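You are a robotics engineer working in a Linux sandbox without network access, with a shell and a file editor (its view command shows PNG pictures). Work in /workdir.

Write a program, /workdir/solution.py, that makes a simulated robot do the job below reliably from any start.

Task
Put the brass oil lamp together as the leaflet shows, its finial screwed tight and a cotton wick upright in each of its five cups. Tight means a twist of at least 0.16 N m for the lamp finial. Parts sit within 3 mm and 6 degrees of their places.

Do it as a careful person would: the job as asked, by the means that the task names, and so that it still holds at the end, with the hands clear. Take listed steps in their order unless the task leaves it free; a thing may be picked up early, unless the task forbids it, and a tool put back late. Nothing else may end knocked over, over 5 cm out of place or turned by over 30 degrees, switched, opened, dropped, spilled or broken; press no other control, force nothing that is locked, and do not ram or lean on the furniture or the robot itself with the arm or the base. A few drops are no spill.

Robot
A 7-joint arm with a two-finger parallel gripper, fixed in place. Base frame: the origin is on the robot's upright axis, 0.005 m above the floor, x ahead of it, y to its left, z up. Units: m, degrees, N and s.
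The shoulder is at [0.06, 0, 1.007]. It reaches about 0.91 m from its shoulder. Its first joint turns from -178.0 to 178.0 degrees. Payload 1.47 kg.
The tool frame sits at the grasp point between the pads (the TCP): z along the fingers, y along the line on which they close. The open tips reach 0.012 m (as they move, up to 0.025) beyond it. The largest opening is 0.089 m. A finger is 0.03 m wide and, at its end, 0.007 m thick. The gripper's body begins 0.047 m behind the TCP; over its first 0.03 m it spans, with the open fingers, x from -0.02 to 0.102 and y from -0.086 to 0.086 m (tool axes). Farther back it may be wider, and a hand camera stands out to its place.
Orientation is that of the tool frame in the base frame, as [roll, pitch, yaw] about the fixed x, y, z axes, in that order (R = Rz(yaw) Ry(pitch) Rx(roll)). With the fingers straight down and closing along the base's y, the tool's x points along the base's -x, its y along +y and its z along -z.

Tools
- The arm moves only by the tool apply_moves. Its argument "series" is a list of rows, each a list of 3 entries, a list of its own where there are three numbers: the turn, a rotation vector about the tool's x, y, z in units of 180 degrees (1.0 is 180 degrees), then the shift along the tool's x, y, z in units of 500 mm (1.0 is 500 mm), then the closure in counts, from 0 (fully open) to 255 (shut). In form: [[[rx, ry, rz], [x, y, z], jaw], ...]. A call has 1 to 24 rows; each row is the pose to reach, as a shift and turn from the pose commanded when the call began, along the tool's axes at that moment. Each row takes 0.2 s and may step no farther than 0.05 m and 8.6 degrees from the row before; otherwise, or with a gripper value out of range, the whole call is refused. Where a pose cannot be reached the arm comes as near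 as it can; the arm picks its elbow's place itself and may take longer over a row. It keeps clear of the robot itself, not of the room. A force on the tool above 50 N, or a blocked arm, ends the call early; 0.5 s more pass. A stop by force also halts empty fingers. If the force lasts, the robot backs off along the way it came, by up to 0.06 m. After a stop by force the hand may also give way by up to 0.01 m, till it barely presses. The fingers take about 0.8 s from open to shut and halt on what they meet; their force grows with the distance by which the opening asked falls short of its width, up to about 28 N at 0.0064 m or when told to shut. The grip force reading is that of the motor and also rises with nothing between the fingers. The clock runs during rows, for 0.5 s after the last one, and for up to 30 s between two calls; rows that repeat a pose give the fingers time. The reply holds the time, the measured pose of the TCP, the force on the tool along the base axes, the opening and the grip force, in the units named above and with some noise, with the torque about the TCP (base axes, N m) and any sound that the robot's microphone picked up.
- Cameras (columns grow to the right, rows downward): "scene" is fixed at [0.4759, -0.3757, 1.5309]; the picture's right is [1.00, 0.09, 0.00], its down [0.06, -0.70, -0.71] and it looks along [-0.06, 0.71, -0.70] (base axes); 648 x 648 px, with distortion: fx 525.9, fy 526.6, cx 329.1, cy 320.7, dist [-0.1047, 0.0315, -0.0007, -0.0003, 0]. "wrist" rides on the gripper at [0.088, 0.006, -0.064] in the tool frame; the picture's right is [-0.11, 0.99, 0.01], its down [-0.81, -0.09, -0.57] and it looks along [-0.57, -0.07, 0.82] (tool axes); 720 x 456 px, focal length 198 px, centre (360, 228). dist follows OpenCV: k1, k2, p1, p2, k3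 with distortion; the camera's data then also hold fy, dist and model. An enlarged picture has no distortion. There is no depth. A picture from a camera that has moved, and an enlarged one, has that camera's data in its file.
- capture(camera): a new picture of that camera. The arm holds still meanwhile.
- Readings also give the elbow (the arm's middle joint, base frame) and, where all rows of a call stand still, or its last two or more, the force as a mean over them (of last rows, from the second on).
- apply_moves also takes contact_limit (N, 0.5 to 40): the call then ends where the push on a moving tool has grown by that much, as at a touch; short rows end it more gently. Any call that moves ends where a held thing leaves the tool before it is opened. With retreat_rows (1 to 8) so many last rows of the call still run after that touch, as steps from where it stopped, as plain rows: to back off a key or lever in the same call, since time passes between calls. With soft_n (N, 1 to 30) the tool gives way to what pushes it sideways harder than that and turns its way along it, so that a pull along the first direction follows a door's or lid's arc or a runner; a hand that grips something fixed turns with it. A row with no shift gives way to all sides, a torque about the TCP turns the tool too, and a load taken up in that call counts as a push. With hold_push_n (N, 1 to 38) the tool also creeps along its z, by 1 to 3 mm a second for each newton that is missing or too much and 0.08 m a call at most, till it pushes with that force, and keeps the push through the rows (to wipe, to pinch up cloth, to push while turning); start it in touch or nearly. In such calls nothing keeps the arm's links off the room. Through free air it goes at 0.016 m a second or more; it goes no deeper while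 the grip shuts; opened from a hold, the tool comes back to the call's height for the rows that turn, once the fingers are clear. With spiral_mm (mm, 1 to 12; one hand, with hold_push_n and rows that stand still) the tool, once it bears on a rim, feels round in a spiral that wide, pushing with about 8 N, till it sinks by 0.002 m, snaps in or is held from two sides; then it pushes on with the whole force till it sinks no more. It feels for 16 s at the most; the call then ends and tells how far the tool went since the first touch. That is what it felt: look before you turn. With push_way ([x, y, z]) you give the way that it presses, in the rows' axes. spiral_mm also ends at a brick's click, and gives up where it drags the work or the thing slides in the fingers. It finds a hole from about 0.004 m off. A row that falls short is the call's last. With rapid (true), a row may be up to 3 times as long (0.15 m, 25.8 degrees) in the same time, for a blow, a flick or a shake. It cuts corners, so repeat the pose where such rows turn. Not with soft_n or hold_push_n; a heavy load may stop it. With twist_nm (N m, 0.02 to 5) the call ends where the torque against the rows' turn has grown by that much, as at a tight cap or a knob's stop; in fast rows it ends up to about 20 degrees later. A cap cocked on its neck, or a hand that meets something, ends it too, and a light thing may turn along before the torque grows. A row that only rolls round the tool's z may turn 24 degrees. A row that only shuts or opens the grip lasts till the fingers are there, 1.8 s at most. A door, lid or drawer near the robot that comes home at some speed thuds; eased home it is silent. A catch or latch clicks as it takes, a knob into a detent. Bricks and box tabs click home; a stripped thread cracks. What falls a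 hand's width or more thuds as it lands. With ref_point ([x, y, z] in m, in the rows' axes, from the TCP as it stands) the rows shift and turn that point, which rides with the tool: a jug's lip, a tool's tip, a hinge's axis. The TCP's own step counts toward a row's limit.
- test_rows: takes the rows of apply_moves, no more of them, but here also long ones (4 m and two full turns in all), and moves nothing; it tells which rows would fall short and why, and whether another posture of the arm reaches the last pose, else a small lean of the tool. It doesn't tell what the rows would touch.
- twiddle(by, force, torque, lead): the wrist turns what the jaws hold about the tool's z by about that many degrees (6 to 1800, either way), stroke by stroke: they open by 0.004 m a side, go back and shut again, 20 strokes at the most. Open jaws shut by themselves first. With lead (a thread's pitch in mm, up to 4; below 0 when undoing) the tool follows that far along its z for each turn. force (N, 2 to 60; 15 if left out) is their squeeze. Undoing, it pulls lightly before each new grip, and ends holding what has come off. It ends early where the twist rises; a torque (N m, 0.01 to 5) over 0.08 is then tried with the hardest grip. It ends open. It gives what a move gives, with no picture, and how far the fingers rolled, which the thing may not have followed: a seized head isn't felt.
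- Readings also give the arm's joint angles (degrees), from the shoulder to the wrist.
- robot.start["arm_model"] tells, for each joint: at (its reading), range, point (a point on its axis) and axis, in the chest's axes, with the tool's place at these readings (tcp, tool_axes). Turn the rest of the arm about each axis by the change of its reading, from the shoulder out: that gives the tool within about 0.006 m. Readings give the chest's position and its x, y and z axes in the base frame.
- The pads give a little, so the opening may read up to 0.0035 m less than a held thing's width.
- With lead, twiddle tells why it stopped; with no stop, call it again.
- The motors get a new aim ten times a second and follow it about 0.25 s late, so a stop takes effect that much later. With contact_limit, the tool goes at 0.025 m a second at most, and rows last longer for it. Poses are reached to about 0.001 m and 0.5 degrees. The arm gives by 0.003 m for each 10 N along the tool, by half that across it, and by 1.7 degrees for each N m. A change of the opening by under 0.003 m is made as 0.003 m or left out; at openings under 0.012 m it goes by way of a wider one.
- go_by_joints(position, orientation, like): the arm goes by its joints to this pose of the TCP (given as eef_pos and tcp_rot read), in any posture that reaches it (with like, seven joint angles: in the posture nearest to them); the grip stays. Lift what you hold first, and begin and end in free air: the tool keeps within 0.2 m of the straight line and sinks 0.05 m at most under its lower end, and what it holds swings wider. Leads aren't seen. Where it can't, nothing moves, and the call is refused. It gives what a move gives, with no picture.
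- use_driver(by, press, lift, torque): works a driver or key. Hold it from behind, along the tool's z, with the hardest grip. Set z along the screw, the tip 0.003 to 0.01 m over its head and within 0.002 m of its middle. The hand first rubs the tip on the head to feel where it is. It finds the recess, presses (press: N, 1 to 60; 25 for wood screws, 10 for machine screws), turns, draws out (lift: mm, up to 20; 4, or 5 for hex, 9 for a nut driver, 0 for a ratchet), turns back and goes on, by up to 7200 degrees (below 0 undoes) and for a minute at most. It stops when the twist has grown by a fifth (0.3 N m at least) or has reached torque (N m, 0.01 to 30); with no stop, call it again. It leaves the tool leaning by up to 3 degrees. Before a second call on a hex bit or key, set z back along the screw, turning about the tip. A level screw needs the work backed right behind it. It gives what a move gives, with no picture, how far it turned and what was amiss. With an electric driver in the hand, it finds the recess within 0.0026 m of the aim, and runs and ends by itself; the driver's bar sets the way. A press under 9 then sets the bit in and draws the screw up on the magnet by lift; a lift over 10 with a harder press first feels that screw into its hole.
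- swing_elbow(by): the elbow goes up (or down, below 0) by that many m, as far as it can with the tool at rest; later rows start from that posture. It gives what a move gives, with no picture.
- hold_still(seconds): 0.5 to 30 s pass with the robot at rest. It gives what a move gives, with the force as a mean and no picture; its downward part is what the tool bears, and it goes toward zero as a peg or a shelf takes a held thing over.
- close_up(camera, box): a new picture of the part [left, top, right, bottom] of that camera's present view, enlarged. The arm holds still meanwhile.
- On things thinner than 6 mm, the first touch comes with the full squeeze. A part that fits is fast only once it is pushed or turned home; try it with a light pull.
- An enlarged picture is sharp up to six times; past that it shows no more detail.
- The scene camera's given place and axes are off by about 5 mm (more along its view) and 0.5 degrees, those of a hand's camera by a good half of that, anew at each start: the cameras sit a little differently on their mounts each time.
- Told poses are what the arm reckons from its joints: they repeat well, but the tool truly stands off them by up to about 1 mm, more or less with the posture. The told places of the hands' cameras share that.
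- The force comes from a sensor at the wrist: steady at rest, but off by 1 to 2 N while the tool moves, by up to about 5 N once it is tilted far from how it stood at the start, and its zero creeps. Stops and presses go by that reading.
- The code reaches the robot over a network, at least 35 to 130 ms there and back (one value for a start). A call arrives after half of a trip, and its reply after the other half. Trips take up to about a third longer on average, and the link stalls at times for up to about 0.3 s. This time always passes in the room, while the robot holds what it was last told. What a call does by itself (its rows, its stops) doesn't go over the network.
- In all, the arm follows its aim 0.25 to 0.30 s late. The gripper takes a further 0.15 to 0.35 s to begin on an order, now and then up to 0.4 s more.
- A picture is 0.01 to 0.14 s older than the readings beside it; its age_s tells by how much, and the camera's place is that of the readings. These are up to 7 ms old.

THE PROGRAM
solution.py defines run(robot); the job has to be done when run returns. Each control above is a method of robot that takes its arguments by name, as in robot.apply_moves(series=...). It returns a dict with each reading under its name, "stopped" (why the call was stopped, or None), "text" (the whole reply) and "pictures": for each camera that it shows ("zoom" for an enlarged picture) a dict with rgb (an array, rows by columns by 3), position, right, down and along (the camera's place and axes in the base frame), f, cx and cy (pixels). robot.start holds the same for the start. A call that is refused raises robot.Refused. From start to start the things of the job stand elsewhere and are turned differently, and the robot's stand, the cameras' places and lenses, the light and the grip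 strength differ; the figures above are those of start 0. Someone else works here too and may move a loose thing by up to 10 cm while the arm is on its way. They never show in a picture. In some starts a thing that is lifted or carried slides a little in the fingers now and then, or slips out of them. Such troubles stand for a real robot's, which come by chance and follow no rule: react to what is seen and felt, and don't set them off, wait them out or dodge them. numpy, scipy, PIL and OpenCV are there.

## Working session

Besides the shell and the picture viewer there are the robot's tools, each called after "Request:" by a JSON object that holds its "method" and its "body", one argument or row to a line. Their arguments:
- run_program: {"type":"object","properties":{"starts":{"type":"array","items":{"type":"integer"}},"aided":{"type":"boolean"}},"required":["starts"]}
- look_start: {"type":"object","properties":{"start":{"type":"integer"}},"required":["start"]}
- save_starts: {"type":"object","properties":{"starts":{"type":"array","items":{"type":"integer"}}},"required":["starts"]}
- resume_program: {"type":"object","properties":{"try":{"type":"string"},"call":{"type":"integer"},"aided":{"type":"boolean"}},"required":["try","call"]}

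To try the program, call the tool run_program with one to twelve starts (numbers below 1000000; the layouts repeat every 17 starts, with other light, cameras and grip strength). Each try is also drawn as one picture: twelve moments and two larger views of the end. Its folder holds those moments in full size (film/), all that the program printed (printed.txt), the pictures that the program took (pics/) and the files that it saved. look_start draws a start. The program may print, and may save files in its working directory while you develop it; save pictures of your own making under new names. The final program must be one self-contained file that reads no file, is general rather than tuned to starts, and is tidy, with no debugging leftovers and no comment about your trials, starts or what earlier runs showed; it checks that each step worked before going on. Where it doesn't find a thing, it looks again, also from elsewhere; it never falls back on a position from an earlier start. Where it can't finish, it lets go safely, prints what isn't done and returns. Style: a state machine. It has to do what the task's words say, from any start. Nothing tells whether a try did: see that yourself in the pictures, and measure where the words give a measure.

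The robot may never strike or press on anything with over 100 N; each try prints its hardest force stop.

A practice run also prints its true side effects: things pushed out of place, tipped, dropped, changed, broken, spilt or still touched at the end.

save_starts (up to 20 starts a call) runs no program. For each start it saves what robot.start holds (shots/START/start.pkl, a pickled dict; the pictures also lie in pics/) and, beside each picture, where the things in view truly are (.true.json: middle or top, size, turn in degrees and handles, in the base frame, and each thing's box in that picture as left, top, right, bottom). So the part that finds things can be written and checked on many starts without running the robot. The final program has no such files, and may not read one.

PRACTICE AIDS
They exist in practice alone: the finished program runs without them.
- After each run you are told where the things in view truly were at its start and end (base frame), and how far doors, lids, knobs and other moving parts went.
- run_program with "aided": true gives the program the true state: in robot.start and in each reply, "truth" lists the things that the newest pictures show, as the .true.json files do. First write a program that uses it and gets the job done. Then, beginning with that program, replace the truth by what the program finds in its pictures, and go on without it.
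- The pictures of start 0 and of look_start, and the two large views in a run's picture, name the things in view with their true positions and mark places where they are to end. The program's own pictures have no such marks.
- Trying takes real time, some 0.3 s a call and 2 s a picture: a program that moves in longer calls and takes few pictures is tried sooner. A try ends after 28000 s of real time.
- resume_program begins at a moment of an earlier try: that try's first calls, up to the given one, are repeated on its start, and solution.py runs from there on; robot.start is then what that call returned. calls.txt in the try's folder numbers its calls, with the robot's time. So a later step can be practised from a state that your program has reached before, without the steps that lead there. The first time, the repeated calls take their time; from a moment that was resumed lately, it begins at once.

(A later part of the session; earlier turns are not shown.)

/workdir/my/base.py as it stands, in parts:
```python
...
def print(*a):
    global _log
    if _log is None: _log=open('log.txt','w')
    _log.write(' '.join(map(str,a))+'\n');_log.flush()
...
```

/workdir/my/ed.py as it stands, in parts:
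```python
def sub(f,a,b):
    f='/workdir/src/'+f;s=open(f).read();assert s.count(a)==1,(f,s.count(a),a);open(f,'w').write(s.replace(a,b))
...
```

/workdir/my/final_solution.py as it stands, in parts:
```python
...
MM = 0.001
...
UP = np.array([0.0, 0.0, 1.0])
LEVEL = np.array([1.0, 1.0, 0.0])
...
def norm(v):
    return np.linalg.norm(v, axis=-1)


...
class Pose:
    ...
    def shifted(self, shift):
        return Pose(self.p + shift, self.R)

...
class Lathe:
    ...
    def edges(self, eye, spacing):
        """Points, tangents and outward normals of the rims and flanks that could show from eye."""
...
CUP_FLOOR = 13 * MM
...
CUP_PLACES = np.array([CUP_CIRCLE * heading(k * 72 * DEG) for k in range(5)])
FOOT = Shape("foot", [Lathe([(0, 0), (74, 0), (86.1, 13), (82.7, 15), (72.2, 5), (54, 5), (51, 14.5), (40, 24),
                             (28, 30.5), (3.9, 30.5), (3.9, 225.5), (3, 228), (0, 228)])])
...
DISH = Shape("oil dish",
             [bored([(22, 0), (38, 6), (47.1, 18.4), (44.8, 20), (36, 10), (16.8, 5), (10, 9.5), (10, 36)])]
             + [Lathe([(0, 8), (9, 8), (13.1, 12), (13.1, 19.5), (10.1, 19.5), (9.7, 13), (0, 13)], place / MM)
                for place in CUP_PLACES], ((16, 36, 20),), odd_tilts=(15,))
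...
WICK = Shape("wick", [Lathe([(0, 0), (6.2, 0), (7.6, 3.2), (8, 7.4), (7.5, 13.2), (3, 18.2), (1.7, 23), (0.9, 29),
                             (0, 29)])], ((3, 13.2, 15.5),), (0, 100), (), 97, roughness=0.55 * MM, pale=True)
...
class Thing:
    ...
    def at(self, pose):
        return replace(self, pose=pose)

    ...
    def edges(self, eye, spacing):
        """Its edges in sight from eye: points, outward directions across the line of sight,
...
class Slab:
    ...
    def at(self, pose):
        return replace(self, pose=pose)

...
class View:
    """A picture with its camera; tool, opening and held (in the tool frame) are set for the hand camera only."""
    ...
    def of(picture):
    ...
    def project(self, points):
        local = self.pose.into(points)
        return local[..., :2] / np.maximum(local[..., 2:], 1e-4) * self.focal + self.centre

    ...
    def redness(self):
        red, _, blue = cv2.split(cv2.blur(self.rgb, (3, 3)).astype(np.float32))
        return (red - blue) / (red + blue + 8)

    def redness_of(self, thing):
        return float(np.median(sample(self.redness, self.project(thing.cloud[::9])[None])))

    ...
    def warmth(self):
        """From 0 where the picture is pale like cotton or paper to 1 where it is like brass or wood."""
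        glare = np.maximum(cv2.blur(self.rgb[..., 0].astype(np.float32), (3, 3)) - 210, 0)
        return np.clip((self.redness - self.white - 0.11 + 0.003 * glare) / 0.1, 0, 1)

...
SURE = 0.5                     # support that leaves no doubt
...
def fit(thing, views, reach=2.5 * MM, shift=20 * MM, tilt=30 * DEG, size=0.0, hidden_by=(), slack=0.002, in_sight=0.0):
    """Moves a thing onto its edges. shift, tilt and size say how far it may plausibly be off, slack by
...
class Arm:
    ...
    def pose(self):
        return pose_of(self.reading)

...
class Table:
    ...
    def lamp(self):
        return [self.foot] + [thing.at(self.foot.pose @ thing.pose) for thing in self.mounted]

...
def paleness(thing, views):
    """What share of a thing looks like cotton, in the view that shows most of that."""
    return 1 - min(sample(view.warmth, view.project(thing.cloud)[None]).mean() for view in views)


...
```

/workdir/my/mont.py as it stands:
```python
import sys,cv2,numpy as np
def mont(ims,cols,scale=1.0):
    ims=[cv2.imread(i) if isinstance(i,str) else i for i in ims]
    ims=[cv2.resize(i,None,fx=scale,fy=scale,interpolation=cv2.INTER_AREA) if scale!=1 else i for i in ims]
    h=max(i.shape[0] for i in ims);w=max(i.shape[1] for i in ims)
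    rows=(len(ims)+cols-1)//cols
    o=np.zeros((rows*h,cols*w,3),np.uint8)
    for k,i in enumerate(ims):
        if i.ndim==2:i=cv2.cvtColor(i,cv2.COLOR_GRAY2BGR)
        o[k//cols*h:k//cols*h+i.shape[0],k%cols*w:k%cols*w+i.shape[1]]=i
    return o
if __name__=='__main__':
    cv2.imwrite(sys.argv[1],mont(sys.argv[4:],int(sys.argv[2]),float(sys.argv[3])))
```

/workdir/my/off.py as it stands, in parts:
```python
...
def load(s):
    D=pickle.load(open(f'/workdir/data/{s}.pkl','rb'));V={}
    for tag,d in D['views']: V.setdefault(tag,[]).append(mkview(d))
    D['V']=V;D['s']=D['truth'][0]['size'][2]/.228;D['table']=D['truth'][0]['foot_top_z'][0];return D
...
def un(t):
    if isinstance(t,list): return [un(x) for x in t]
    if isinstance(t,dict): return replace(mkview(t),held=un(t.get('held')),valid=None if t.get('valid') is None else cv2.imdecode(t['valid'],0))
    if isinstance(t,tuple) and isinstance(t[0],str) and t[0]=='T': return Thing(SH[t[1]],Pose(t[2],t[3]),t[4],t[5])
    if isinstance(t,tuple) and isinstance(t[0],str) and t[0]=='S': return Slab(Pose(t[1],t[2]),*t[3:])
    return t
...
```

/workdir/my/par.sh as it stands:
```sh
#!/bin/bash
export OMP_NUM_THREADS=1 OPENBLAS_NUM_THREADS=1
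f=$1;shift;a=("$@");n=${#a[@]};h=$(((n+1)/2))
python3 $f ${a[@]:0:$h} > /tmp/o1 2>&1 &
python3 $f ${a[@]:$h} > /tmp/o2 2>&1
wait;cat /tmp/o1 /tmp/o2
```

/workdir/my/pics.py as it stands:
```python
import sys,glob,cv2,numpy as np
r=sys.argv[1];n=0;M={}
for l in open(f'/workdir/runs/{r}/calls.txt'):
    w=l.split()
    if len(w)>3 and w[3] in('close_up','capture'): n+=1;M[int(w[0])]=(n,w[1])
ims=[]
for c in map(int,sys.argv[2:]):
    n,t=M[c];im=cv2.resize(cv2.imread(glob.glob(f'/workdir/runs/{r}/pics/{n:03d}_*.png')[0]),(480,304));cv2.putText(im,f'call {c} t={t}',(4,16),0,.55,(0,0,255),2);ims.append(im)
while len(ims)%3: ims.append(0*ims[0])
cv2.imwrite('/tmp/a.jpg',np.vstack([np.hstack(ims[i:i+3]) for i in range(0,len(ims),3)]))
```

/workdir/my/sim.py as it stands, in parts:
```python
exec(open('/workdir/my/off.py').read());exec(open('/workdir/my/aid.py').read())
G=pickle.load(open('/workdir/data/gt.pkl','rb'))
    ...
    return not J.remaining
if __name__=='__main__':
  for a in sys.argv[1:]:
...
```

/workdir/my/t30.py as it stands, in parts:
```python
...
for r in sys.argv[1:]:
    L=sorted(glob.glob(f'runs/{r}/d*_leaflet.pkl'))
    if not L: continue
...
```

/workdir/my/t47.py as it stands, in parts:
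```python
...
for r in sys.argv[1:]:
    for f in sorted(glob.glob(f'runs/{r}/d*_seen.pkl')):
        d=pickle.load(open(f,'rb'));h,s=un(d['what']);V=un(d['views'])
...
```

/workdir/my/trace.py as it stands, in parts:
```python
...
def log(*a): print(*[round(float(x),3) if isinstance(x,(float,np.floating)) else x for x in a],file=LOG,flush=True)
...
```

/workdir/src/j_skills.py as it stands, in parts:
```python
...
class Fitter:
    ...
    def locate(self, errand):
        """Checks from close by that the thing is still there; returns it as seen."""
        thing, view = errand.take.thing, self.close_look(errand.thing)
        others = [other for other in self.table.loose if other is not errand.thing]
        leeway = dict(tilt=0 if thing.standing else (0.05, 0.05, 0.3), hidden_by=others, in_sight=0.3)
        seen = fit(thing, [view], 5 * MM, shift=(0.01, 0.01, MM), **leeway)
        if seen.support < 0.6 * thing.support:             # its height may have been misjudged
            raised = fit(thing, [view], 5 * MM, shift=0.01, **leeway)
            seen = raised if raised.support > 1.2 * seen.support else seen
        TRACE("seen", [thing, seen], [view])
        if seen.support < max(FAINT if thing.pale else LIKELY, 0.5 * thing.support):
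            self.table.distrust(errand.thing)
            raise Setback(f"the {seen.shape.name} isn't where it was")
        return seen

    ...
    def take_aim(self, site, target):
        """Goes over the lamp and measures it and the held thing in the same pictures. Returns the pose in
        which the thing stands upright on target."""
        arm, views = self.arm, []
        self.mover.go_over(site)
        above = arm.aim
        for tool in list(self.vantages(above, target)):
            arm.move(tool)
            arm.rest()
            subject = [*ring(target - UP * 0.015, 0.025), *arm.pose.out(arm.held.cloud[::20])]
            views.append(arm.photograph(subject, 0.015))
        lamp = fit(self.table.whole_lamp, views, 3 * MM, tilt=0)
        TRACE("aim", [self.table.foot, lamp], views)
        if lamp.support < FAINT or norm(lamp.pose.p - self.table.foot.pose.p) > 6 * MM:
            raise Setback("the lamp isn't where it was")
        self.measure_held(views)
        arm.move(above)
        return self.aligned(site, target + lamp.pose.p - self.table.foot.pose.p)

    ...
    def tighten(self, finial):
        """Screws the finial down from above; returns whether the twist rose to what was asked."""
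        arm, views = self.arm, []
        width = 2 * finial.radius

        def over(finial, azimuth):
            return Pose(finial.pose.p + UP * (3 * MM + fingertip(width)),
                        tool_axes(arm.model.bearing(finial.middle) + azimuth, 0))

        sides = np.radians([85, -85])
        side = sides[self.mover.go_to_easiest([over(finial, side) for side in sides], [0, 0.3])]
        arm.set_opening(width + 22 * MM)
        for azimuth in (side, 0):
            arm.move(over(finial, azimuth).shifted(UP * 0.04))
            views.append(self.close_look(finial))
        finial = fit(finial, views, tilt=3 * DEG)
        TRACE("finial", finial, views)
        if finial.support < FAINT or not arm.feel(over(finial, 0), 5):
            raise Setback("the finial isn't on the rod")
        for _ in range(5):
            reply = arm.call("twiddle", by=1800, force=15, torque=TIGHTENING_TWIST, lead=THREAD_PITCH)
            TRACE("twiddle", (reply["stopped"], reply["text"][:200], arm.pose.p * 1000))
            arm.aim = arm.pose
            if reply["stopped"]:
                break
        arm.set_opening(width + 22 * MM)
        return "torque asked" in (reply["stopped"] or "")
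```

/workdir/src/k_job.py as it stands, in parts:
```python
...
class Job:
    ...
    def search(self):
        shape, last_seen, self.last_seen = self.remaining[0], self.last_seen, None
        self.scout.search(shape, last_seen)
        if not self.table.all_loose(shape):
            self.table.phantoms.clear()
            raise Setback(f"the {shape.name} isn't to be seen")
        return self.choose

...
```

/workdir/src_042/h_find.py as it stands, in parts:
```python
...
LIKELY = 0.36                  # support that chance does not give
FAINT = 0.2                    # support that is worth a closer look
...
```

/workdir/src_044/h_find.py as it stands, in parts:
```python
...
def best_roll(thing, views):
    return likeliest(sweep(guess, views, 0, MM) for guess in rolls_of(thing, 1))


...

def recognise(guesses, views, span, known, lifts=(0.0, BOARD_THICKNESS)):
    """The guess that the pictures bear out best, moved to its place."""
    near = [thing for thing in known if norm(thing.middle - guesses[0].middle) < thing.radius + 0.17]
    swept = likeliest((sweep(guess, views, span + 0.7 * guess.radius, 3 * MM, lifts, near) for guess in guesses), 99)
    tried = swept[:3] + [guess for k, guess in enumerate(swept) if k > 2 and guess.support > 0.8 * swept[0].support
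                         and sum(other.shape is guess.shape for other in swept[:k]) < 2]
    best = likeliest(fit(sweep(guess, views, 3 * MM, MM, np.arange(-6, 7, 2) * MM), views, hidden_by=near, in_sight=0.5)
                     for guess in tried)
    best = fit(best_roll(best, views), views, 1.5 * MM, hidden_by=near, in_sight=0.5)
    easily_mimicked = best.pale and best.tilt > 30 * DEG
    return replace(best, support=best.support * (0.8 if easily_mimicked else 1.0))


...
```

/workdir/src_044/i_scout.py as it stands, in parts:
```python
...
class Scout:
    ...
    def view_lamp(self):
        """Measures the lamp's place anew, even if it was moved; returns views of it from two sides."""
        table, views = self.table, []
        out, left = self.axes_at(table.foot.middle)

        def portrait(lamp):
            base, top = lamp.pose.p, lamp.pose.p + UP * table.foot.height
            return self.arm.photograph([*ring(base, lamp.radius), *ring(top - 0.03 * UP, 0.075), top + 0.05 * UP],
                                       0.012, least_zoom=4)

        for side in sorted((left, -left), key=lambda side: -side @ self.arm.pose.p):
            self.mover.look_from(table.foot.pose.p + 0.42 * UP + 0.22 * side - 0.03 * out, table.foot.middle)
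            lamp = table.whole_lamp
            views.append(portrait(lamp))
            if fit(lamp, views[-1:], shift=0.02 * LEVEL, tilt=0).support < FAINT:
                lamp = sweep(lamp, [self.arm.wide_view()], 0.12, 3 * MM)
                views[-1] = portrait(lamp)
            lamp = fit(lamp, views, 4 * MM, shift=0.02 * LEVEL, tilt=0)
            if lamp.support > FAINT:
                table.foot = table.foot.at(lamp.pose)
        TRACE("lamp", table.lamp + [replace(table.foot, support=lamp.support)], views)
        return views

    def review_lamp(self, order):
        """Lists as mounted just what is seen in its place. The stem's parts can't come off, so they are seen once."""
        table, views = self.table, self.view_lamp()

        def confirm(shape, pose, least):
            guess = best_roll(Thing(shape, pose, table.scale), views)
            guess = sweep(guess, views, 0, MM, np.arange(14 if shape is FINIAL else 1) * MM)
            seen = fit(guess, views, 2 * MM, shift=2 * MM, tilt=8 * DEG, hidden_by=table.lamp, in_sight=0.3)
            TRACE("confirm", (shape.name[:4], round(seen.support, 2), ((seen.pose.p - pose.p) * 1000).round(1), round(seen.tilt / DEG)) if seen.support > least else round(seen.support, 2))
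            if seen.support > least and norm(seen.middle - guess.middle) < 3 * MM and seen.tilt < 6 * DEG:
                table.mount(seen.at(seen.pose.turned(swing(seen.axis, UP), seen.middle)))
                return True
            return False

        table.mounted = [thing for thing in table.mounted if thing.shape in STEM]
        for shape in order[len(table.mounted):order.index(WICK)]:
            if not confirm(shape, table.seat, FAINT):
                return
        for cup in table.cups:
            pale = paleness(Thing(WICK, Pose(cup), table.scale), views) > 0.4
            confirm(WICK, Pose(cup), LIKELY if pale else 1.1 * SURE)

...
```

View /tmp/a.jpg

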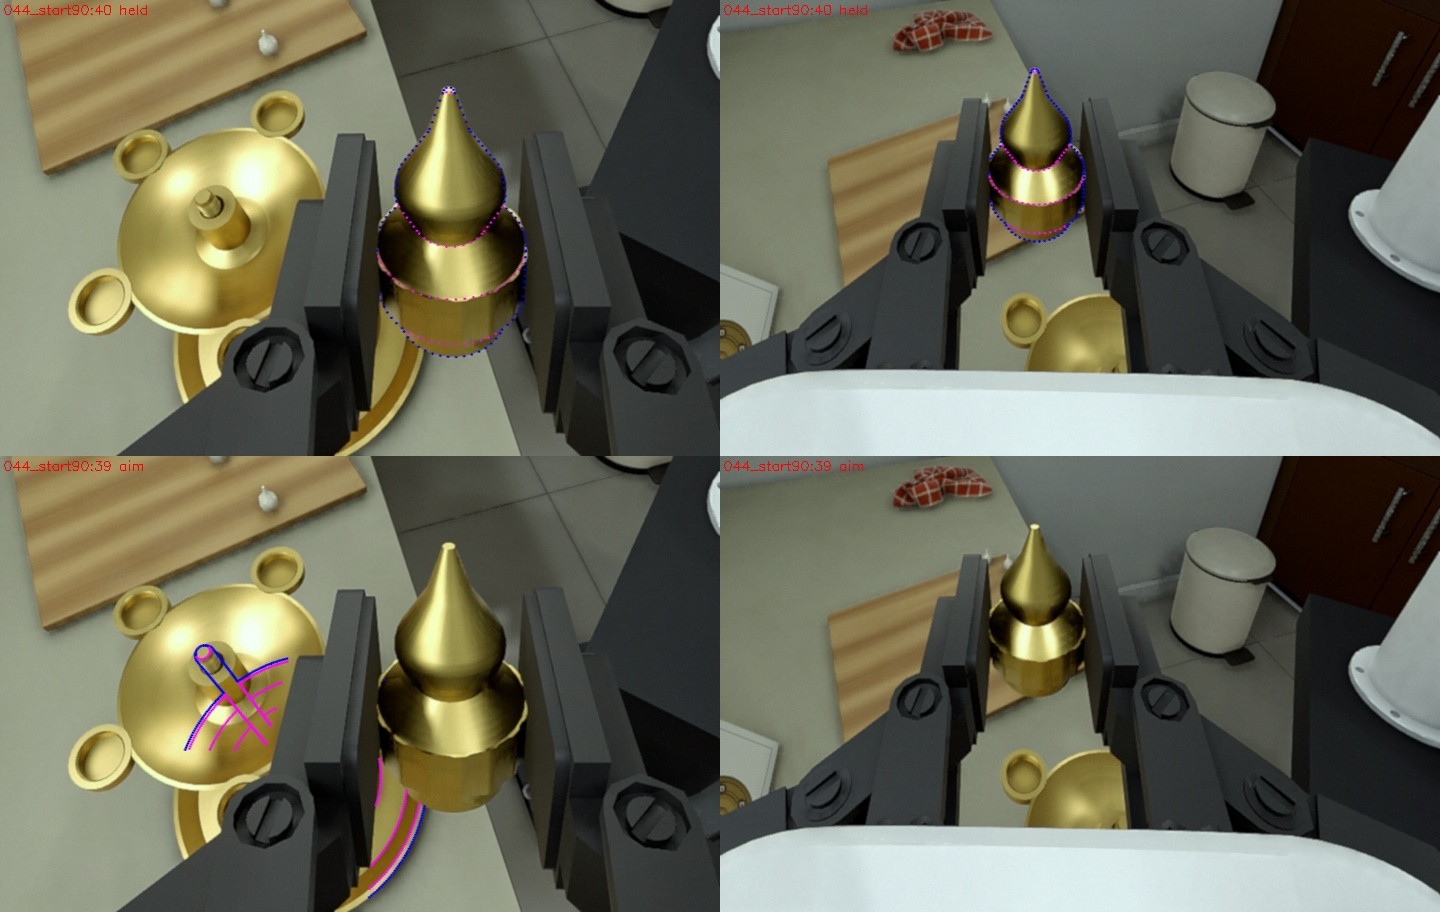

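```bash
cd /workdir; ls runs/045_start131/pics | grep png | sort -n | head -20 | tr '\n' ' '; head -22 runs/045_start131/calls.txt | tr '\n' ';'; python3 - <<'E'
s=open('/workdir/my/pics.py').read()
s=s.replace("ims=[]","ims=[];F=sorted(glob.glob(f'/workdir/runs/{r}/pics/*.png'),key=lambda f:int(f.split('/')[-1].split('_')[0]))[1:]").replace("glob.glob(f'/workdir/runs/{r}/pics/{n:03d}_*.png')[0]","F[n]")
open('/workdir/my/pics.py','w').write(s)
E
python3 my/pics.py 045_start131 151 160 163 212 283 292 335 344 382
```

```text
000_scene.png 000_wrist.png 001_scene.png 005_zoom.png 006_zoom.png 010_zoom.png 011_zoom.png 015_zoom.png 016_zoom.png 019_zoom.png 020_zoom.png 025_zoom.png 026_zoom.png 032_wrist.png 033_zoom.png 034_zoom.png 035_zoom.png 036_zoom.png 040_wrist.png 041_zoom.png 1 0.1 s capture;2 1.3 s apply_moves;3 3.3 s go_by_joints;4 4.3 s hold_still;5 4.3 s close_up;6 4.4 s close_up;7 7.8 s go_by_joints;8 8.8 s hold_still;9 8.9 s close_up;10 8.9 s close_up;11 12.1 s go_by_joints;12 13.1 s hold_still;13 13.2 s close_up;14 13.2 s close_up;15 16.7 s go_by_joints;16 17.7 s hold_still;17 17.8 s close_up;18 17.8 s close_up;19 19.7 s go_by_joints;20 21.3 s go_by_joints;21 22.3 s hold_still;22 22.4 s close_up;
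```

View /tmp/a.jpg

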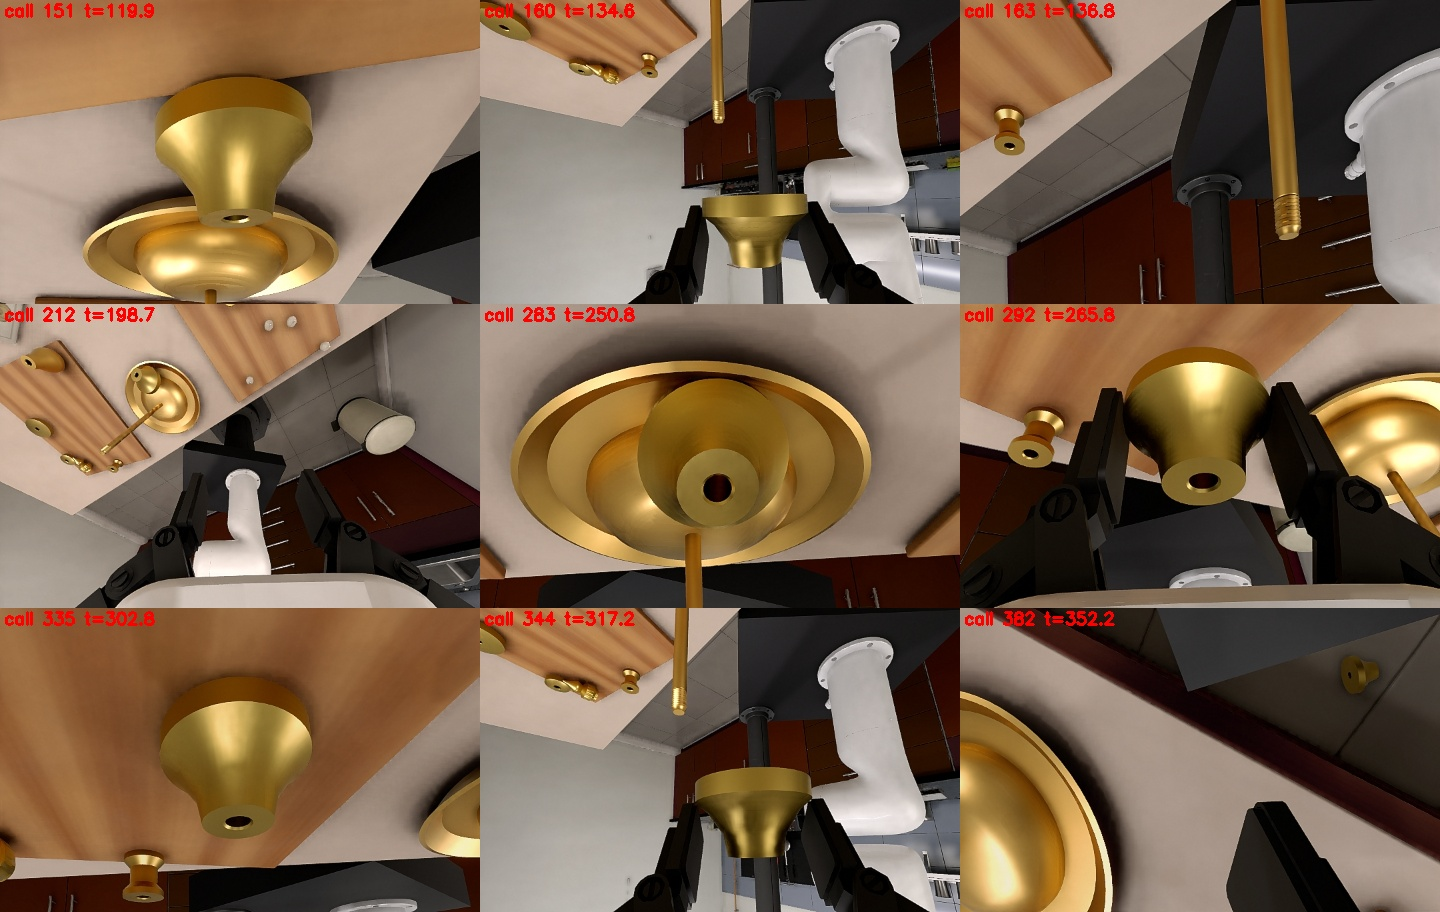

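```bash
cd /workdir; cat my/off.py | head -30; cat runs/045_start131/pics/160_zoom.json; ls runs/045_start131/pics | grep png | sort -n | awk -F_ '$1>=160 && $1<=240' | tr '\n' ' '
```

```text
import sys,os,glob,pickle,time
sys.path.insert(0,'/workdir/my')
from mont import mont
for _f in sorted(glob.glob('/workdir/src/*.py')): exec(compile(open(_f).read(),_f,'exec'))
np.set_printoptions(precision=2,suppress=True,linewidth=170)
def mkview(d): return View(cv2.imdecode(d['png'],1),Pose(*d['pose']),d['focal'],d['centre'],tool=Pose(*d['tool']),opening=d['opening'])
def load(s):
    D=pickle.load(open(f'/workdir/data/{s}.pkl','rb'));V={}
    for tag,d in D['views']: V.setdefault(tag,[]).append(mkview(d))
    D['V']=V;D['s']=D['truth'][0]['size'][2]/.228;D['table']=D['truth'][0]['foot_top_z'][0];return D
def shape_of(n):
    for k,s in (('foot',FOOT),('bell',BELL),('wide',WIDE),('vase',VASE),('narrow',NARROW),('neck',NECK),('dish',DISH),('finial',FINIAL),('cotton',WICK)):
        if k in n: return s
def true_thing(t,s):
    sh=shape_of(t['name']);R=turn(UP*t['yaw']*DEG)@turn([0,-t['tilt']*DEG,0])
    if sh is DISH:
        R=R@turn(UP*90*DEG);return Thing(sh,Pose(np.array(t['centre'])-R[:,2]*sh.height*s/2-R[:,0]*.0054*s,R),s)
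    return Thing(sh,Pose(np.array(t['centre'])-R[:,2]*sh.height*s/2,R),s)
def draw(v,things,k=1,txt=None,sp=1.5):
    im=cv2.resize(v.rgb[...,::-1],None,fx=k,fy=k)
    for t in things:
        P,A,o=t.edges(v.pose.p,sp*MM);ok=v.shows(P)
        for u,oo in zip(v.project(P[ok]),o[ok]): cv2.circle(im,tuple(np.round(((u+.5)*k-.5)*8).astype(int)),5,(255,0,0) if oo else (255,0,255),-1,cv2.LINE_AA,3)
    if txt is not None: cv2.putText(im,str(txt),(3,14),0,.45,(0,0,255),1)
    return im
SH={x.name:x for x in STEM+(DISH,FINIAL,WICK,FOOT)}
SH['lamp']=FOOT
def un(t):
    if isinstance(t,list): return [un(x) for x in t]
    if isinstance(t,dict): return replace(mkview(t),held=un(t.get('held')),valid=None if t.get('valid') is None else cv2.imdecode(t['valid'],0))
{"position": [0.4517, 0.2072, 1.1678], "right": [0.4419, -0.8971, 0.0099], "down": [-0.788, -0.3829, 0.482], "along": [-0.4286, -0.2208, -0.8761], "f": 1190.8, "cx": 275.7, "cy": 282.5, "age_s": 0.05}160_zoom.png 166_zoom.png 177_zoom.png 180_zoom.png 181_zoom.png 232_zoom.png 233_zoom.png 234_zoom.png 235_zoom.png 236_wrist.png 237_zoom.png 238_zoom.png 239_zoom.png 240_zoom.png 
```

```bash
cd /workdir; cat > my/t50.py <<'E'
exec(open('/workdir/my/off.py').read())
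import json
r='045_start131';n=0;M={}
F=sorted(glob.glob(f'/workdir/runs/{r}/pics/*.png'),key=lambda f:int(f.split('/')[-1].split('_')[0]))[1:]
for l in open(f'/workdir/runs/{r}/calls.txt'):
    w=l.split()
    if len(w)>3 and w[3] in('close_up','capture'): n+=1;M[int(w[0])]=F[n]
def V(c):
    d=json.load(open(M[c][:-3]+'json'));d['rgb']=cv2.imread(M[c])[...,::-1].copy();return View.of(d)
s=1.036
old=Thing(FOOT,Pose(np.array([.331,.276,.864-.114*s])),s);new=Thing(FOOT,Pose(np.array([.308,.259,.864-.114*s])),s)
if __name__=='__main__':
  ims=[]
  for c in (151,160,163,344):
    v=V(c);im=v.rgb[...,::-1].copy()
    for t,col in((old,(255,0,0)),(new,(0,255,0))):
        for u in v.project(t.edges(v.pose.p,3*MM)[0]): cv2.circle(im,tuple(u.astype(int)),1,col,-1)
    cv2.putText(im,str(c),(4,16),0,.6,(0,0,255),2);ims.append(im);print(c,v.pose.p)
  cv2.imwrite('/tmp/a.jpg',np.vstack([np.hstack(ims[:2]),np.hstack(ims[2:])]))
E
python3 my/t50.py
```

```text
151 [0.45 0.05 0.85]
160 [0.45 0.24 1.04]
163 [0.45 0.32 1.04]
344 [0.42 0.22 1.06]
```

View /tmp/a.jpg

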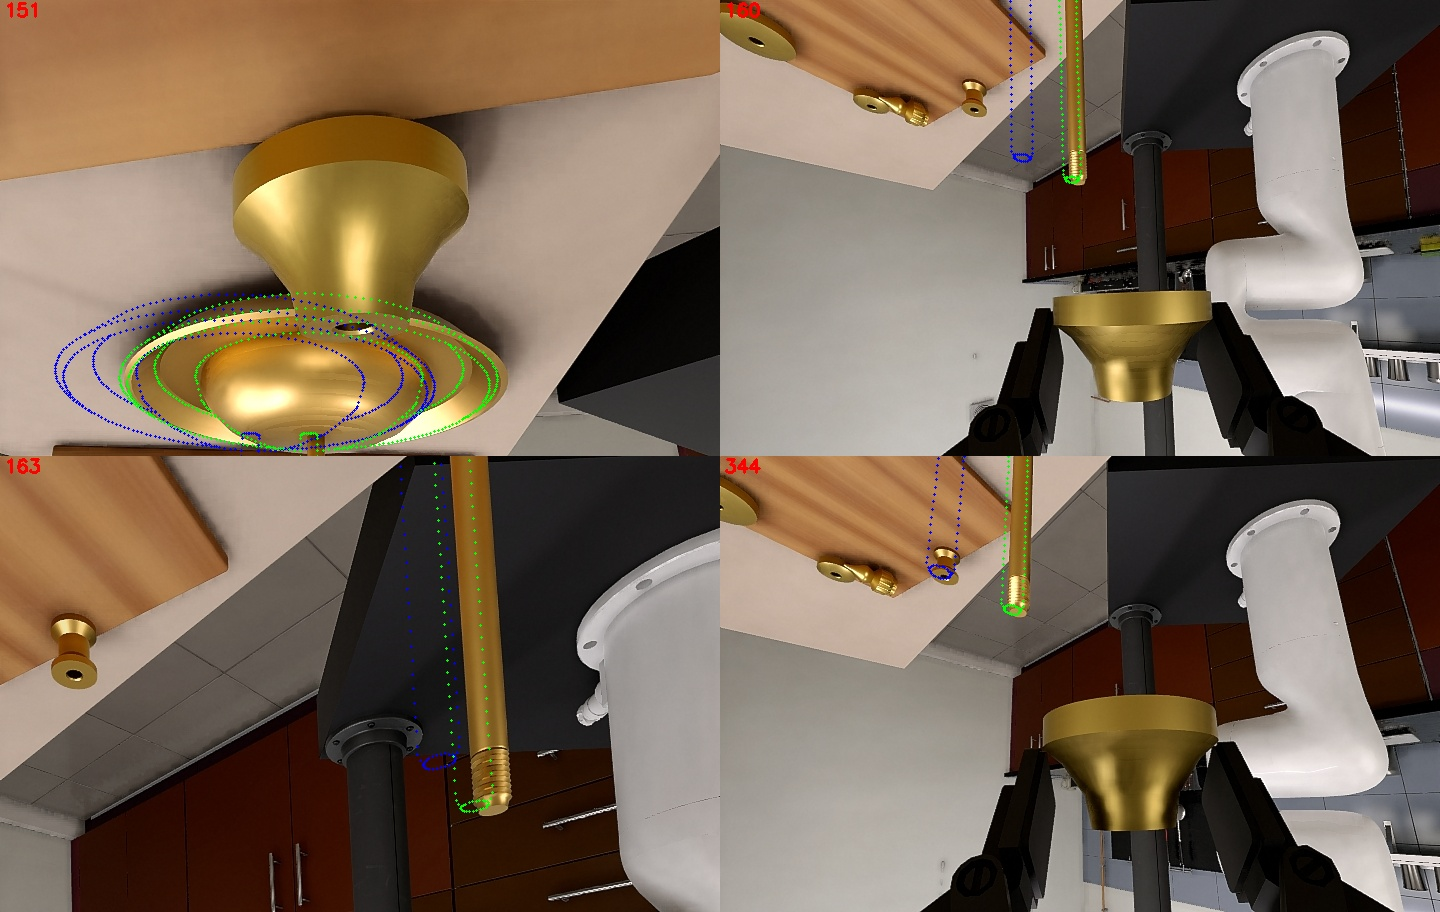

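```bash
cd /workdir; python3 - <<'E'
import glob,re,numpy as np
from collections import defaultdict,Counter
D=defaultdict(list);S=[];L=[]
for f in sorted(glob.glob('runs/0[34]*/log.txt')):
    if f[5:8]<'037': continue
    cur=None;prev=''
    for l in open(f):
        m=re.search(r'errand ([a-z ]+)@.* lean (-?\d+)',l)
        if m: cur=m[1];lean=m[2]
        m=re.search(r'(\d+) aim .*sup (\S+)$',l)
        if m: D[cur].append((float(m[2]),f[5:-8]+':'+m[1]))
        m=re.search(r'(\d+) lamp .*sup (\S+)$',l)
        if m: L.append((float(m[2]),f[5:-8]+':'+m[1]))
        if 'SETBACK a part slipped' in l: S.append((cur,lean,' '.join(prev.split()[1:3])[:18]))
        if "lamp isn't" in l: print(f,l)
        prev=l
for k,v in D.items(): v.sort();print(k,len(v),np.percentile([x[0] for x in v],[10,50]),v[:3])
print(sorted(L)[:5],len(L))
for s in sorted(S): print(s)
E
cat > /tmp/t.py <<'E'
__name__='x';exec(open('/workdir/my/t50.py').read())
W=[V(160),V(163),V(164)]
rng=np.random.default_rng(0)
for t in (old,new):
    print([round(fit(t.at(t.pose.shifted(rng.normal(0,.002,3))),W[:2],3*MM,tilt=0).support,2) for _ in range(10)])
E
python3 /tmp/t.py
```

```text
runs/042_start73/log.txt [680s]  SETBACK the lamp isn't where it was

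runs/042_start73/log.txt [689s]  SETBACK the lamp isn't where it was

bell 53 [0.69 0.82] [(0.64, '044_start84:14'), (0.64, '044_start88:11'), (0.65, '037_start54:11')]
wide collar 55 [0.724 0.83 ] [(0.67, '044_start84:18'), (0.69, '037_start54:15'), (0.69, '040_start67:15')]
vase 54 [0.696 0.8  ] [(0.61, '044_start88:35'), (0.63, '037_start72:25'), (0.64, '043_start84:51')]
narrow collar 52 [0.772 0.85 ] [(0.68, '042_start69:33'), (0.7, '044_start91:26'), (0.74, '037_start72:29')]
neck 52 [0.662 0.785] [(0.62, '037_start54:34'), (0.63, '044_start88:44'), (0.64, '043_start84:59')]
oil dish 52 [0.501 0.59 ] [(0.47, '037_start52:32'), (0.47, '043_start85:34'), (0.48, '040_start66:32')]
finial 56 [0.515 0.63 ] [(0.0, '042_start73:40'), (0.0, '042_start73:41'), (0.43, '042_start70:39')]
wick 262 [0.53 0.65] [(0.42, '044_start88:71'), (0.43, '040_start66:51'), (0.43, '044_start88:75')]
[(0.57, '043_start77:33'), (0.58, '037_start51:38'), (0.58, '037_start60:68'), (0.58, '042_start68:33'), (0.58, '043_start85:36')] 807
('bell', '-40', 'sag (array([')
('bell', '-40', 'shut (np.float64(-')
('bell', '-40', 'shut (np.float64(-')
('bell', '-40', 'shut (np.float64(-')
('bell', '-50', "STATE ('deliver',")
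('bell', '-50', 'shut (np.float64(-')
('bell', '-50', 'shut (np.float64(0')
('finial', '-60', 'shut (np.float64(0')
('finial', '50', "STATE ('deliver',")
('finial', '50', 'shut (np.float64(-')
('finial', '90', 'shut (np.float64(-')
('neck', '40', "STATE ('deliver',")
('wide collar', '-40', 'shut (np.float64(-')
[0.27, 0.28, 0.28, 0.27, 0.26, 0.28, 0.28, 0.28, 0.28, 0.27]
[0.38, 0.67, 0.44, 0.9, 0.16, 0.39, 0.39, 0.43, 0.43, 0.79]
```

```bash
cd /workdir; cat > my/t51.py <<'E'
exec(open('/workdir/my/off.py').read())
from collections import defaultdict
D=defaultdict(list);N=Counter()
for f in sorted(glob.glob('runs/0[34]*/d*_held.pkl')):
    if f[5:8]<'031': continue
    d=pickle.load(open(f,'rb'));h,s=un(d['what']);R=d['views'][0]['tool'][1]
    dz=(R@(s.middle-h.middle))[2]*1000;N[h.shape.name]+=1
    if dz<-2.2 and s.support>.5: D[h.shape.name].append(f'{f[6:8]}{f[14:16].strip("/")}:{dz:.1f}')
for k in N: print(k,N[k],' '.join(D[k]))
E
python3 my/t51.py; cat runs/0[34]*/printed.txt | grep -c "slipped out"; python3 - <<'E'
import glob,re
for f in sorted(glob.glob('/workdir/runs/0[234]*/log.txt')):
    if f[14:17]>='037': continue
    prev=''
    for l in open(f):
        m=re.search(r'errand ([a-z ]+)@.* lean (-?\d+)',l)
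        if m: cur=m[1];lean=m[2]
        if 'SETBACK a part slipped' in l: print(f[14:-8],cur,lean,' '.join(prev.split()[1:3])[:18])
        prev=l
E
```

```text
bell 82 
wide collar 76 
vase 71 
narrow collar 68 
neck 68 
oil dish 69 
finial 82 
wick 363 
27
031_start5 wide collar -50 STATE ('deliver',
031_start5 narrow collar -50 STATE ('deliver',
032_start42 oil dish 0 shut (np.float64(0
032_start42 wick -10 STATE ('deliver',
032_start44 wide collar -50 shut (np.float64(-
032_start55 vase -50 26 held
032_start55 neck -50 shut (np.float64(-
032_start55 neck -40 shut (np.float64(-
```

```bash
cd /workdir; sed -i 's/dz=(R@(s.middle-h.middle))\[2\]\*1000/dz=(s.middle-h.middle)@h.axis*1000/; s/dz<-2.2/dz<-2.5/' my/t51.py; python3 my/t51.py
```

```text
bell 82 3751:-6.2 3751:-5.9 4061:-5.3 4613:-3.5
wide collar 76 3760:-5.4 4260:-2.7 4273:-7.3
vase 71 3255:-4.5 4492:-3.8
narrow collar 68 
neck 68 3113:-3.5
oil dish 69 3753:-2.5 4493:-5.7
finial 82 
wick 363 3244:-3.5 3246:-7.8 3751:-2.5 4271:-4.6
```

```bash
cd /workdir; python3 - <<'E'
C=[l.split() for l in open('/workdir/runs/045_start131/calls.txt')]
C=[c for c in C if len(c)>3 and c[0].isdigit()]
for i in range(340,len(C)-6):
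    if [c[3] for c in C[i-2:i+2]]==['apply_moves','hold_still','close_up','apply_moves']: print(C[i][:2],[c[3][:2] for c in C[i+1:i+8]])
E
```

```text
['344', '317.2'] ['ap', 'ho', 'cl', 'ap', 'ap', 'go', 'ho']
['347', '319.6'] ['ap', 'ap', 'go', 'ho', 'cl', 'cl', 'cl']
['382', '352.2'] ['ap', 'ap', 'go', 'ho', 'cl', 'cl', 'cl']
['910', '862.9'] ['ap', 'ap', 'go', 'ho', 'cl', 'cl', 'cl']
['1140', '1082.1'] ['ap', 'ap', 'ap', 'ap', 'ap', 'ap', 'go']
['1183', '1144.2'] ['ap', 'ap', 'go', 'ho', 'cl', 'cl', 'cl']
```

```bash
cd /workdir; python3 my/pics.py 045_start131 344 347 382 910 1140 1183
```

```text
(no output)
```

View /tmp/a.jpg

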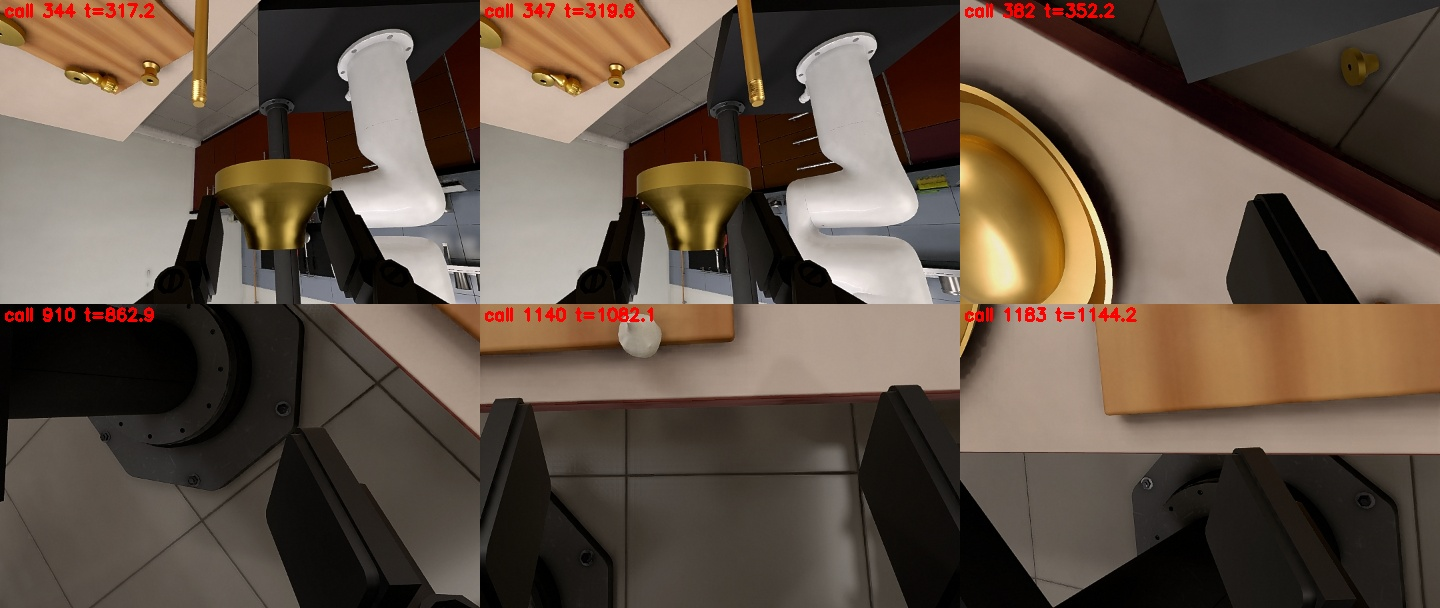

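```bash
cd /workdir; cat my/sim.py | head -30; cat > my/t52.py <<'E'
__name__='x';exec(open('/workdir/my/t50.py').read())
out=[]
for r in sorted(os.listdir('runs')):
    if r[:3]<'037': continue
    lf=glob.glob(f'runs/{r}/d*_leaflet.pkl')
    if not lf: continue
    d=pickle.load(open(sorted(lf)[-1],'rb'));white=un(d['views'])[0].redness_of(un(d['what']))
    if r.startswith('046'): w131=white
    for f in sorted(glob.glob(f'runs/{r}/d*_seen.pkl')):
        d=pickle.load(open(f,'rb'));h,s=un(d['what'])
        if h.pale or s.support<.3: continue
        v=replace(un(d['views'])[0],white=white)
        out.append((round(float(paleness(s,[v])),2),round(v.redness_of(s)-white,2),round(s.support,2),f[5:-9],s.shape.name[:4]))
out.sort(reverse=True);print(len(out));[print(o) for o in out[:8]]
print(np.percentile([o[1] for o in out],[0,1,10,50]))
for c in (382,910,1140,1183):
    v=replace(V(c),white=w131);print(c,1-v.warmth[130:330,260:460].mean(),np.median(v.redness[130:330,260:460])-w131)
E
python3 my/t52.py
```

```text
exec(open('/workdir/my/off.py').read());exec(open('/workdir/my/aid.py').read())
G=pickle.load(open('/workdir/data/gt.pkl','rb'))
class FakeRobot:
    def __init__(s,n): s.start=pickle.load(open(f'/workdir/shots/{n}/start.pkl','rb'))
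def lean_of(g): a=g.held.axis;return round(np.degrees(np.arctan2(a[0],-a[2])))
def job_of(a):
    if '_' in a:
        r,_,st=a.partition(':');s=int(r.split('start')[1])%17;J=Job(FakeRobot(s));T=table_of(r,f'state{st}.pkl' if st else os.path.basename(sorted(glob.glob(f'/workdir/runs/{r}/state*.pkl'))[0]))
        for k in('foot','loose','mounted','boards','leaflet'): setattr(J.table,k,getattr(T,k))
        if not T.loose: J.table.loose=[T.grounded(Thing(SH[n],Pose(p,R),T.scale)) for n,p,R in G[s]]
        lv=traces(r,'leaflet')
        if lv: J.table.leaflet=refit_leaflet(T,T.leaflet,lv[-1][1][0])
    else:
        s=int(a);J=Job(FakeRobot(s));D=pickle.load(open(f'/workdir/data/{s}.pkl','rb'));sc=D['truth'][0]['size'][2]/.228;T=J.table
        T.foot=true_thing(D['truth'][0],sc);furnish(T,D['more']);T.loose=[T.grounded(Thing(SH[n],Pose(p,R),sc)) for n,p,R in G[s]]
    return J
def simulate(J,quiet=True):
    T=J.table
    for k in range(len(J.remaining)+5):
        if not J.remaining: break
        J.twist_reached=True;t=time.time();st=J.choose().__name__;e=J.errand;dt=time.time()-t
        if st=='take':
            u=e.thing;on=norm((e.leave.thing.middle-T.foot.middle)*LEVEL)<T.foot.radius;T.loose.remove(u)
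            if not quiet or u.tilt>.1 or not on or e.take.cost+e.leave.cost>3.5 or e.grip.play<.01:
                print(f"{u.shape.name[:4]}({u.tilt/DEG:.0f}{'' if on else '>%.0f'%(e.leave.thing.tilt/DEG)}):{lean_of(e.grip)}/{e.grip.cost:.1f}{'T'*(e.grip.play<.01)}{'D'*int(e.grip.doubt>.004)}{'E'*int(abs(e.grip.held.axis[1])>.5)},{e.take.cost:.1f}{'n'*int(e.take.joints[5]<0)},{e.leave.cost:.1f}{'n'*int(e.leave.joints[5]<0)} {dt:.0f}s",end=' | ')
            J.attempts[len(J.remaining)]+=not on
            T.mount(e.leave.thing) if on else T.loose.append(e.leave.thing)
        else:
            for u in T.loose:
                r=u.shape is J.remaining[0] and J.planner.stroke(u,J.arm.joints)
419
(0.39, 0.14, 0.96, '042_start60/d014', 'wide')
(0.38, 0.14, 0.95, '037_start60/d049', 'wide')
(0.31, 0.18, 0.96, '037_start60/d039', 'wide')
(0.18, 0.31, 0.96, '042_start70/d022', 'narr')
(0.16, 0.29, 0.94, '044_start88/d038', 'narr')
(0.14, 0.22, 0.94, '040_start56/d015', 'wide')
(0.13, 0.28, 0.97, '037_start53/d022', 'narr')
(0.12, 0.31, 0.95, '037_start54/d029', 'narr')
[0.14 0.22 0.33 0.44]
382 0.745653 0.038735442
910 0.9893759 0.03891889
1140 0.92460245 0.06724061
1183 0.7927844 0.059771776
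```

```bash
cd /workdir; python3 - <<'E'
exec(open('my/ed.py').read())
sub('h_find.py','''def recognise(guesses''','''def discounted(thing, views):
    """The thing with less support if it is meant to be brass but has that colour in none of the views."""
    dull = not thing.pale and all(paleness(thing, [view]) > 0.6 for view in views)
    return replace(thing, support=0.6 * thing.support) if dull else thing


def recognise(guesses''')
sub('h_find.py','''    best = fit(best_roll(best, views), views, 1.5 * MM, hidden_by=near, in_sight=0.5)
''','''    best = discounted(fit(best_roll(best, views), views, 1.5 * MM, hidden_by=near, in_sight=0.5), views)
''')
sub('j_skills.py','''        if seen.support < max(FAINT if thing.pale''','''        if discounted(seen, [view]).support < max(FAINT if thing.pale''')
sub('j_skills.py','''if lamp.support < FAINT or norm''','''if lamp.support < LIKELY or norm''')
sub('i_scout.py','''shift=0.02 * LEVEL, tilt=0).support < FAINT:''','''shift=0.02 * LEVEL, tilt=0).support < LIKELY:''')
E
python3 my/final.py; bash my/build.sh; bash my/par.sh my/t47.py $(ls runs | grep -E '^04[02346]'); grep -h " finial finial@" runs/0[34]*/log.txt | awk '{print $NF}' | sort -n | head -4; rm -rf runs/02*
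```

```text
unused __matmul__ 89
2263 lines
4382 044 wick NO 0.85 0.10
4384 014 wide 0 0.37>0.95 [-0.2 -1.3  3.8]
4384 029 wide 0 0.40>0.87 [ 0.3 -0.7  3.3]
4384 044 wide 0 0.46>0.95 [-0.3 -0.8  2.6]
4386 014 wide 0 0.35>0.91 [-0.2 -0.3  3.5]
4386 027 wide NO 0.37 0.25
4386 032 wide 0 0.41>0.95 [0.4 0.2 2.7]
4386 046 wide 0 0.33>0.96 [-0.2 -0.4  3.5]
4386 060 wide 0 0.37>0.91 [ 0.5 -0.2  3.6]
4492 010 bell NO 0.85 0.07
0.63
0.63
0.63
0.64
```

```bash
cd /workdir; grep -E "errand bell" runs/044_start92/log.txt | cut -c1-90; python3 - <<'E'
import glob,re,numpy as np
from collections import defaultdict
T=defaultdict(list);Fa=defaultdict(list)
for f in sorted(glob.glob('runs/0[34]*/log.txt')):
    if f[5:8]<'037': continue
    last=None
    for l in open(f):
        if re.search(r'\d+ lamp ',l): last='stem'
        m=re.search(r"confirm \('(....)', ([\d.]+)",l)
        if m: T[m[1]].append((float(m[2]),f[6:8]+f[14:16]));last=m[1] if m[1] in('oil ','fini') else 'fini' if m[1]=='wick' else 'stem'
        m=re.search(r"confirm ([\d.]+)$",l)
        if m: Fa['after '+last].append((float(m[1]),f[6:8]+f[14:16]))
for k,v in T.items(): print(k,len(v),sorted(v)[:4])
for k,v in Fa.items(): print(k,len(v),sorted(v)[-4:])
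E
```

```text
[129s]  errand bell@[616.1 174.6 763.6] tilt 15.0 s 0.967 sup 0.85 lean -50 at [17.33  0. 
[168s]  errand bell@[605.2 117.6 757.1] tilt 0.0 s 0.967 sup 0.79 lean -40 at [16.8   0.  
bell 52 [(0.72, '4385'), (0.75, '3751'), (0.76, '4066'), (0.76, '4496')]
wide 52 [(0.74, '4491'), (0.75, '4385'), (0.76, '4269'), (0.77, '4064')]
vase 52 [(0.69, '3751'), (0.7, '4385'), (0.71, '4269'), (0.72, '4268')]
narr 52 [(0.78, '4484'), (0.78, '4488'), (0.79, '4384'), (0.81, '4064')]
neck 52 [(0.77, '4488'), (0.78, '4066'), (0.78, '4269'), (0.79, '3752')]
oil  458 [(0.42, '4491'), (0.43, '4065'), (0.43, '4385'), (0.43, '4491')]
fini 372 [(0.54, '4385'), (0.54, '4385'), (0.55, '4269'), (0.55, '4385')]
wick 762 [(0.61, '4496'), (0.61, '4496'), (0.62, '4260'), (0.62, '4496')]
after stem 314 [(0.06, '4486'), (0.06, '4492'), (0.07, '4260'), (0.07, '4494')]
after oil  86 [(0.15, '4496'), (0.16, '4064'), (0.16, '4387'), (0.16, '4498')]
after fini 890 [(0.41, '4498'), (0.42, '4498'), (0.42, '4498'), (0.43, '4498')]
```

```bash
cd /workdir; grep -h "confirm ('wick'" runs/03[0-6]*/log.txt | awk -F, '{print $2}' | sort -n | head -5 | tr '\n' ' '; cat > my/t53.py <<'E'
exec(open('/workdir/my/off.py').read())
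E,W=[],[]
for r in sys.argv[1:]:
    lf=glob.glob(f'runs/{r}/d*_leaflet.pkl')
    if not lf: continue
    d=pickle.load(open(sorted(lf)[-1],'rb'));white=un(d['views'])[0].redness_of(un(d['what']))
    L=sorted(glob.glob(f'runs/{r}/d*_lamp.pkl'))
    for f in L[-6:-5]+L[-1:]:
        d=pickle.load(open(f,'rb'));T=un(d['what']);V=[replace(v,white=white) for v in un(d['views'])]
        for dish in [t for t in T if t.shape is DISH]:
            for cup in dish.pose.out((CUP_PLACES+UP*CUP_FLOOR)*dish.scale):
                full=any(t.shape is WICK and norm(t.pose.p-cup)<.02 for t in T)
                (W if full else E).append((round(float(paleness(Thing(WICK,Pose(cup),dish.scale),V)),2),r))
print('empty',len(E),sorted(E)[-3:]);print('full',len(W),sorted(W)[:3])
E
bash my/par.sh my/t53.py $(ls runs | grep -E '^0(37|4[02346])')
```

```text
 0.36  0.37  0.39  0.41  0.61 empty 168 [(0.8, '042_start70'), (0.81, '037_start58'), (0.81, '040_start61')]
full 92 [(0.69, '042_start71'), (0.7, '037_start72'), (0.7, '042_start60')]
empty 156 [(0.79, '043_start80'), (0.81, '043_start83'), (0.85, '044_start90')]
full 104 [(0.66, '044_start95'), (0.69, '042_start76'), (0.7, '042_start76')]
```

```bash
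cd /workdir; sed -i 's/for f in L\[-6:-5\]+L\[-1:\]:/for f in L[-9:-5]:/; s/for dish in \[t for t in T if t.shape is DISH\]:/for dish in [t for t in T if t.shape is DISH and all(u.shape is not FINIAL for u in T)]:/' my/t53.py; bash my/par.sh my/t53.py $(ls runs | grep -E '^0(37|4[02346])') | grep empty; grep -E "confirm \('wick', 0\.(3|4)" runs/03[0-6]*/log.txt | cut -c1-140
python3 - <<'E'
exec(open('my/ed.py').read())
sub('i_scout.py','''LIKELY if pale else 1.1 * SURE)''','''SURE * (0.9 if pale else 1.1))''')
sub('i_scout.py','''confirm(shape, table.seat, FAINT)''','''confirm(shape, table.seat, FAINT if shape is DISH else LIKELY)''')
sub('j_skills.py','''if finial.support < FAINT or''','''if finial.support < LIKELY or''')
E
python3 my/final.py; bash my/build.sh
```

```text
empty 180 [(0.24, '042_start68'), (0.28, '037_start59'), (0.28, '042_start60')]
empty 160 [(0.31, '043_start79'), (0.46, '043_start77'), (0.49, '042_start76')]
runs/031_start13/log.txt:[936s]  confirm ('wick', 0.37, array([-0.2,  0. , -0.1]), 1)
runs/032_start50/log.txt:[1068s]  confirm ('wick', 0.41, array([-0.3, -0.2, -0.6]), 7)
runs/032_start50/log.txt:[1115s]  confirm ('wick', 0.39, array([-0.1, -0.1, -0.5]), 6)
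runs/032_start50/log.txt:[1164s]  confirm ('wick', 0.36, array([-0.6,  0.1, -0.4]), 5)
unused __matmul__ 89
2263 lines
```

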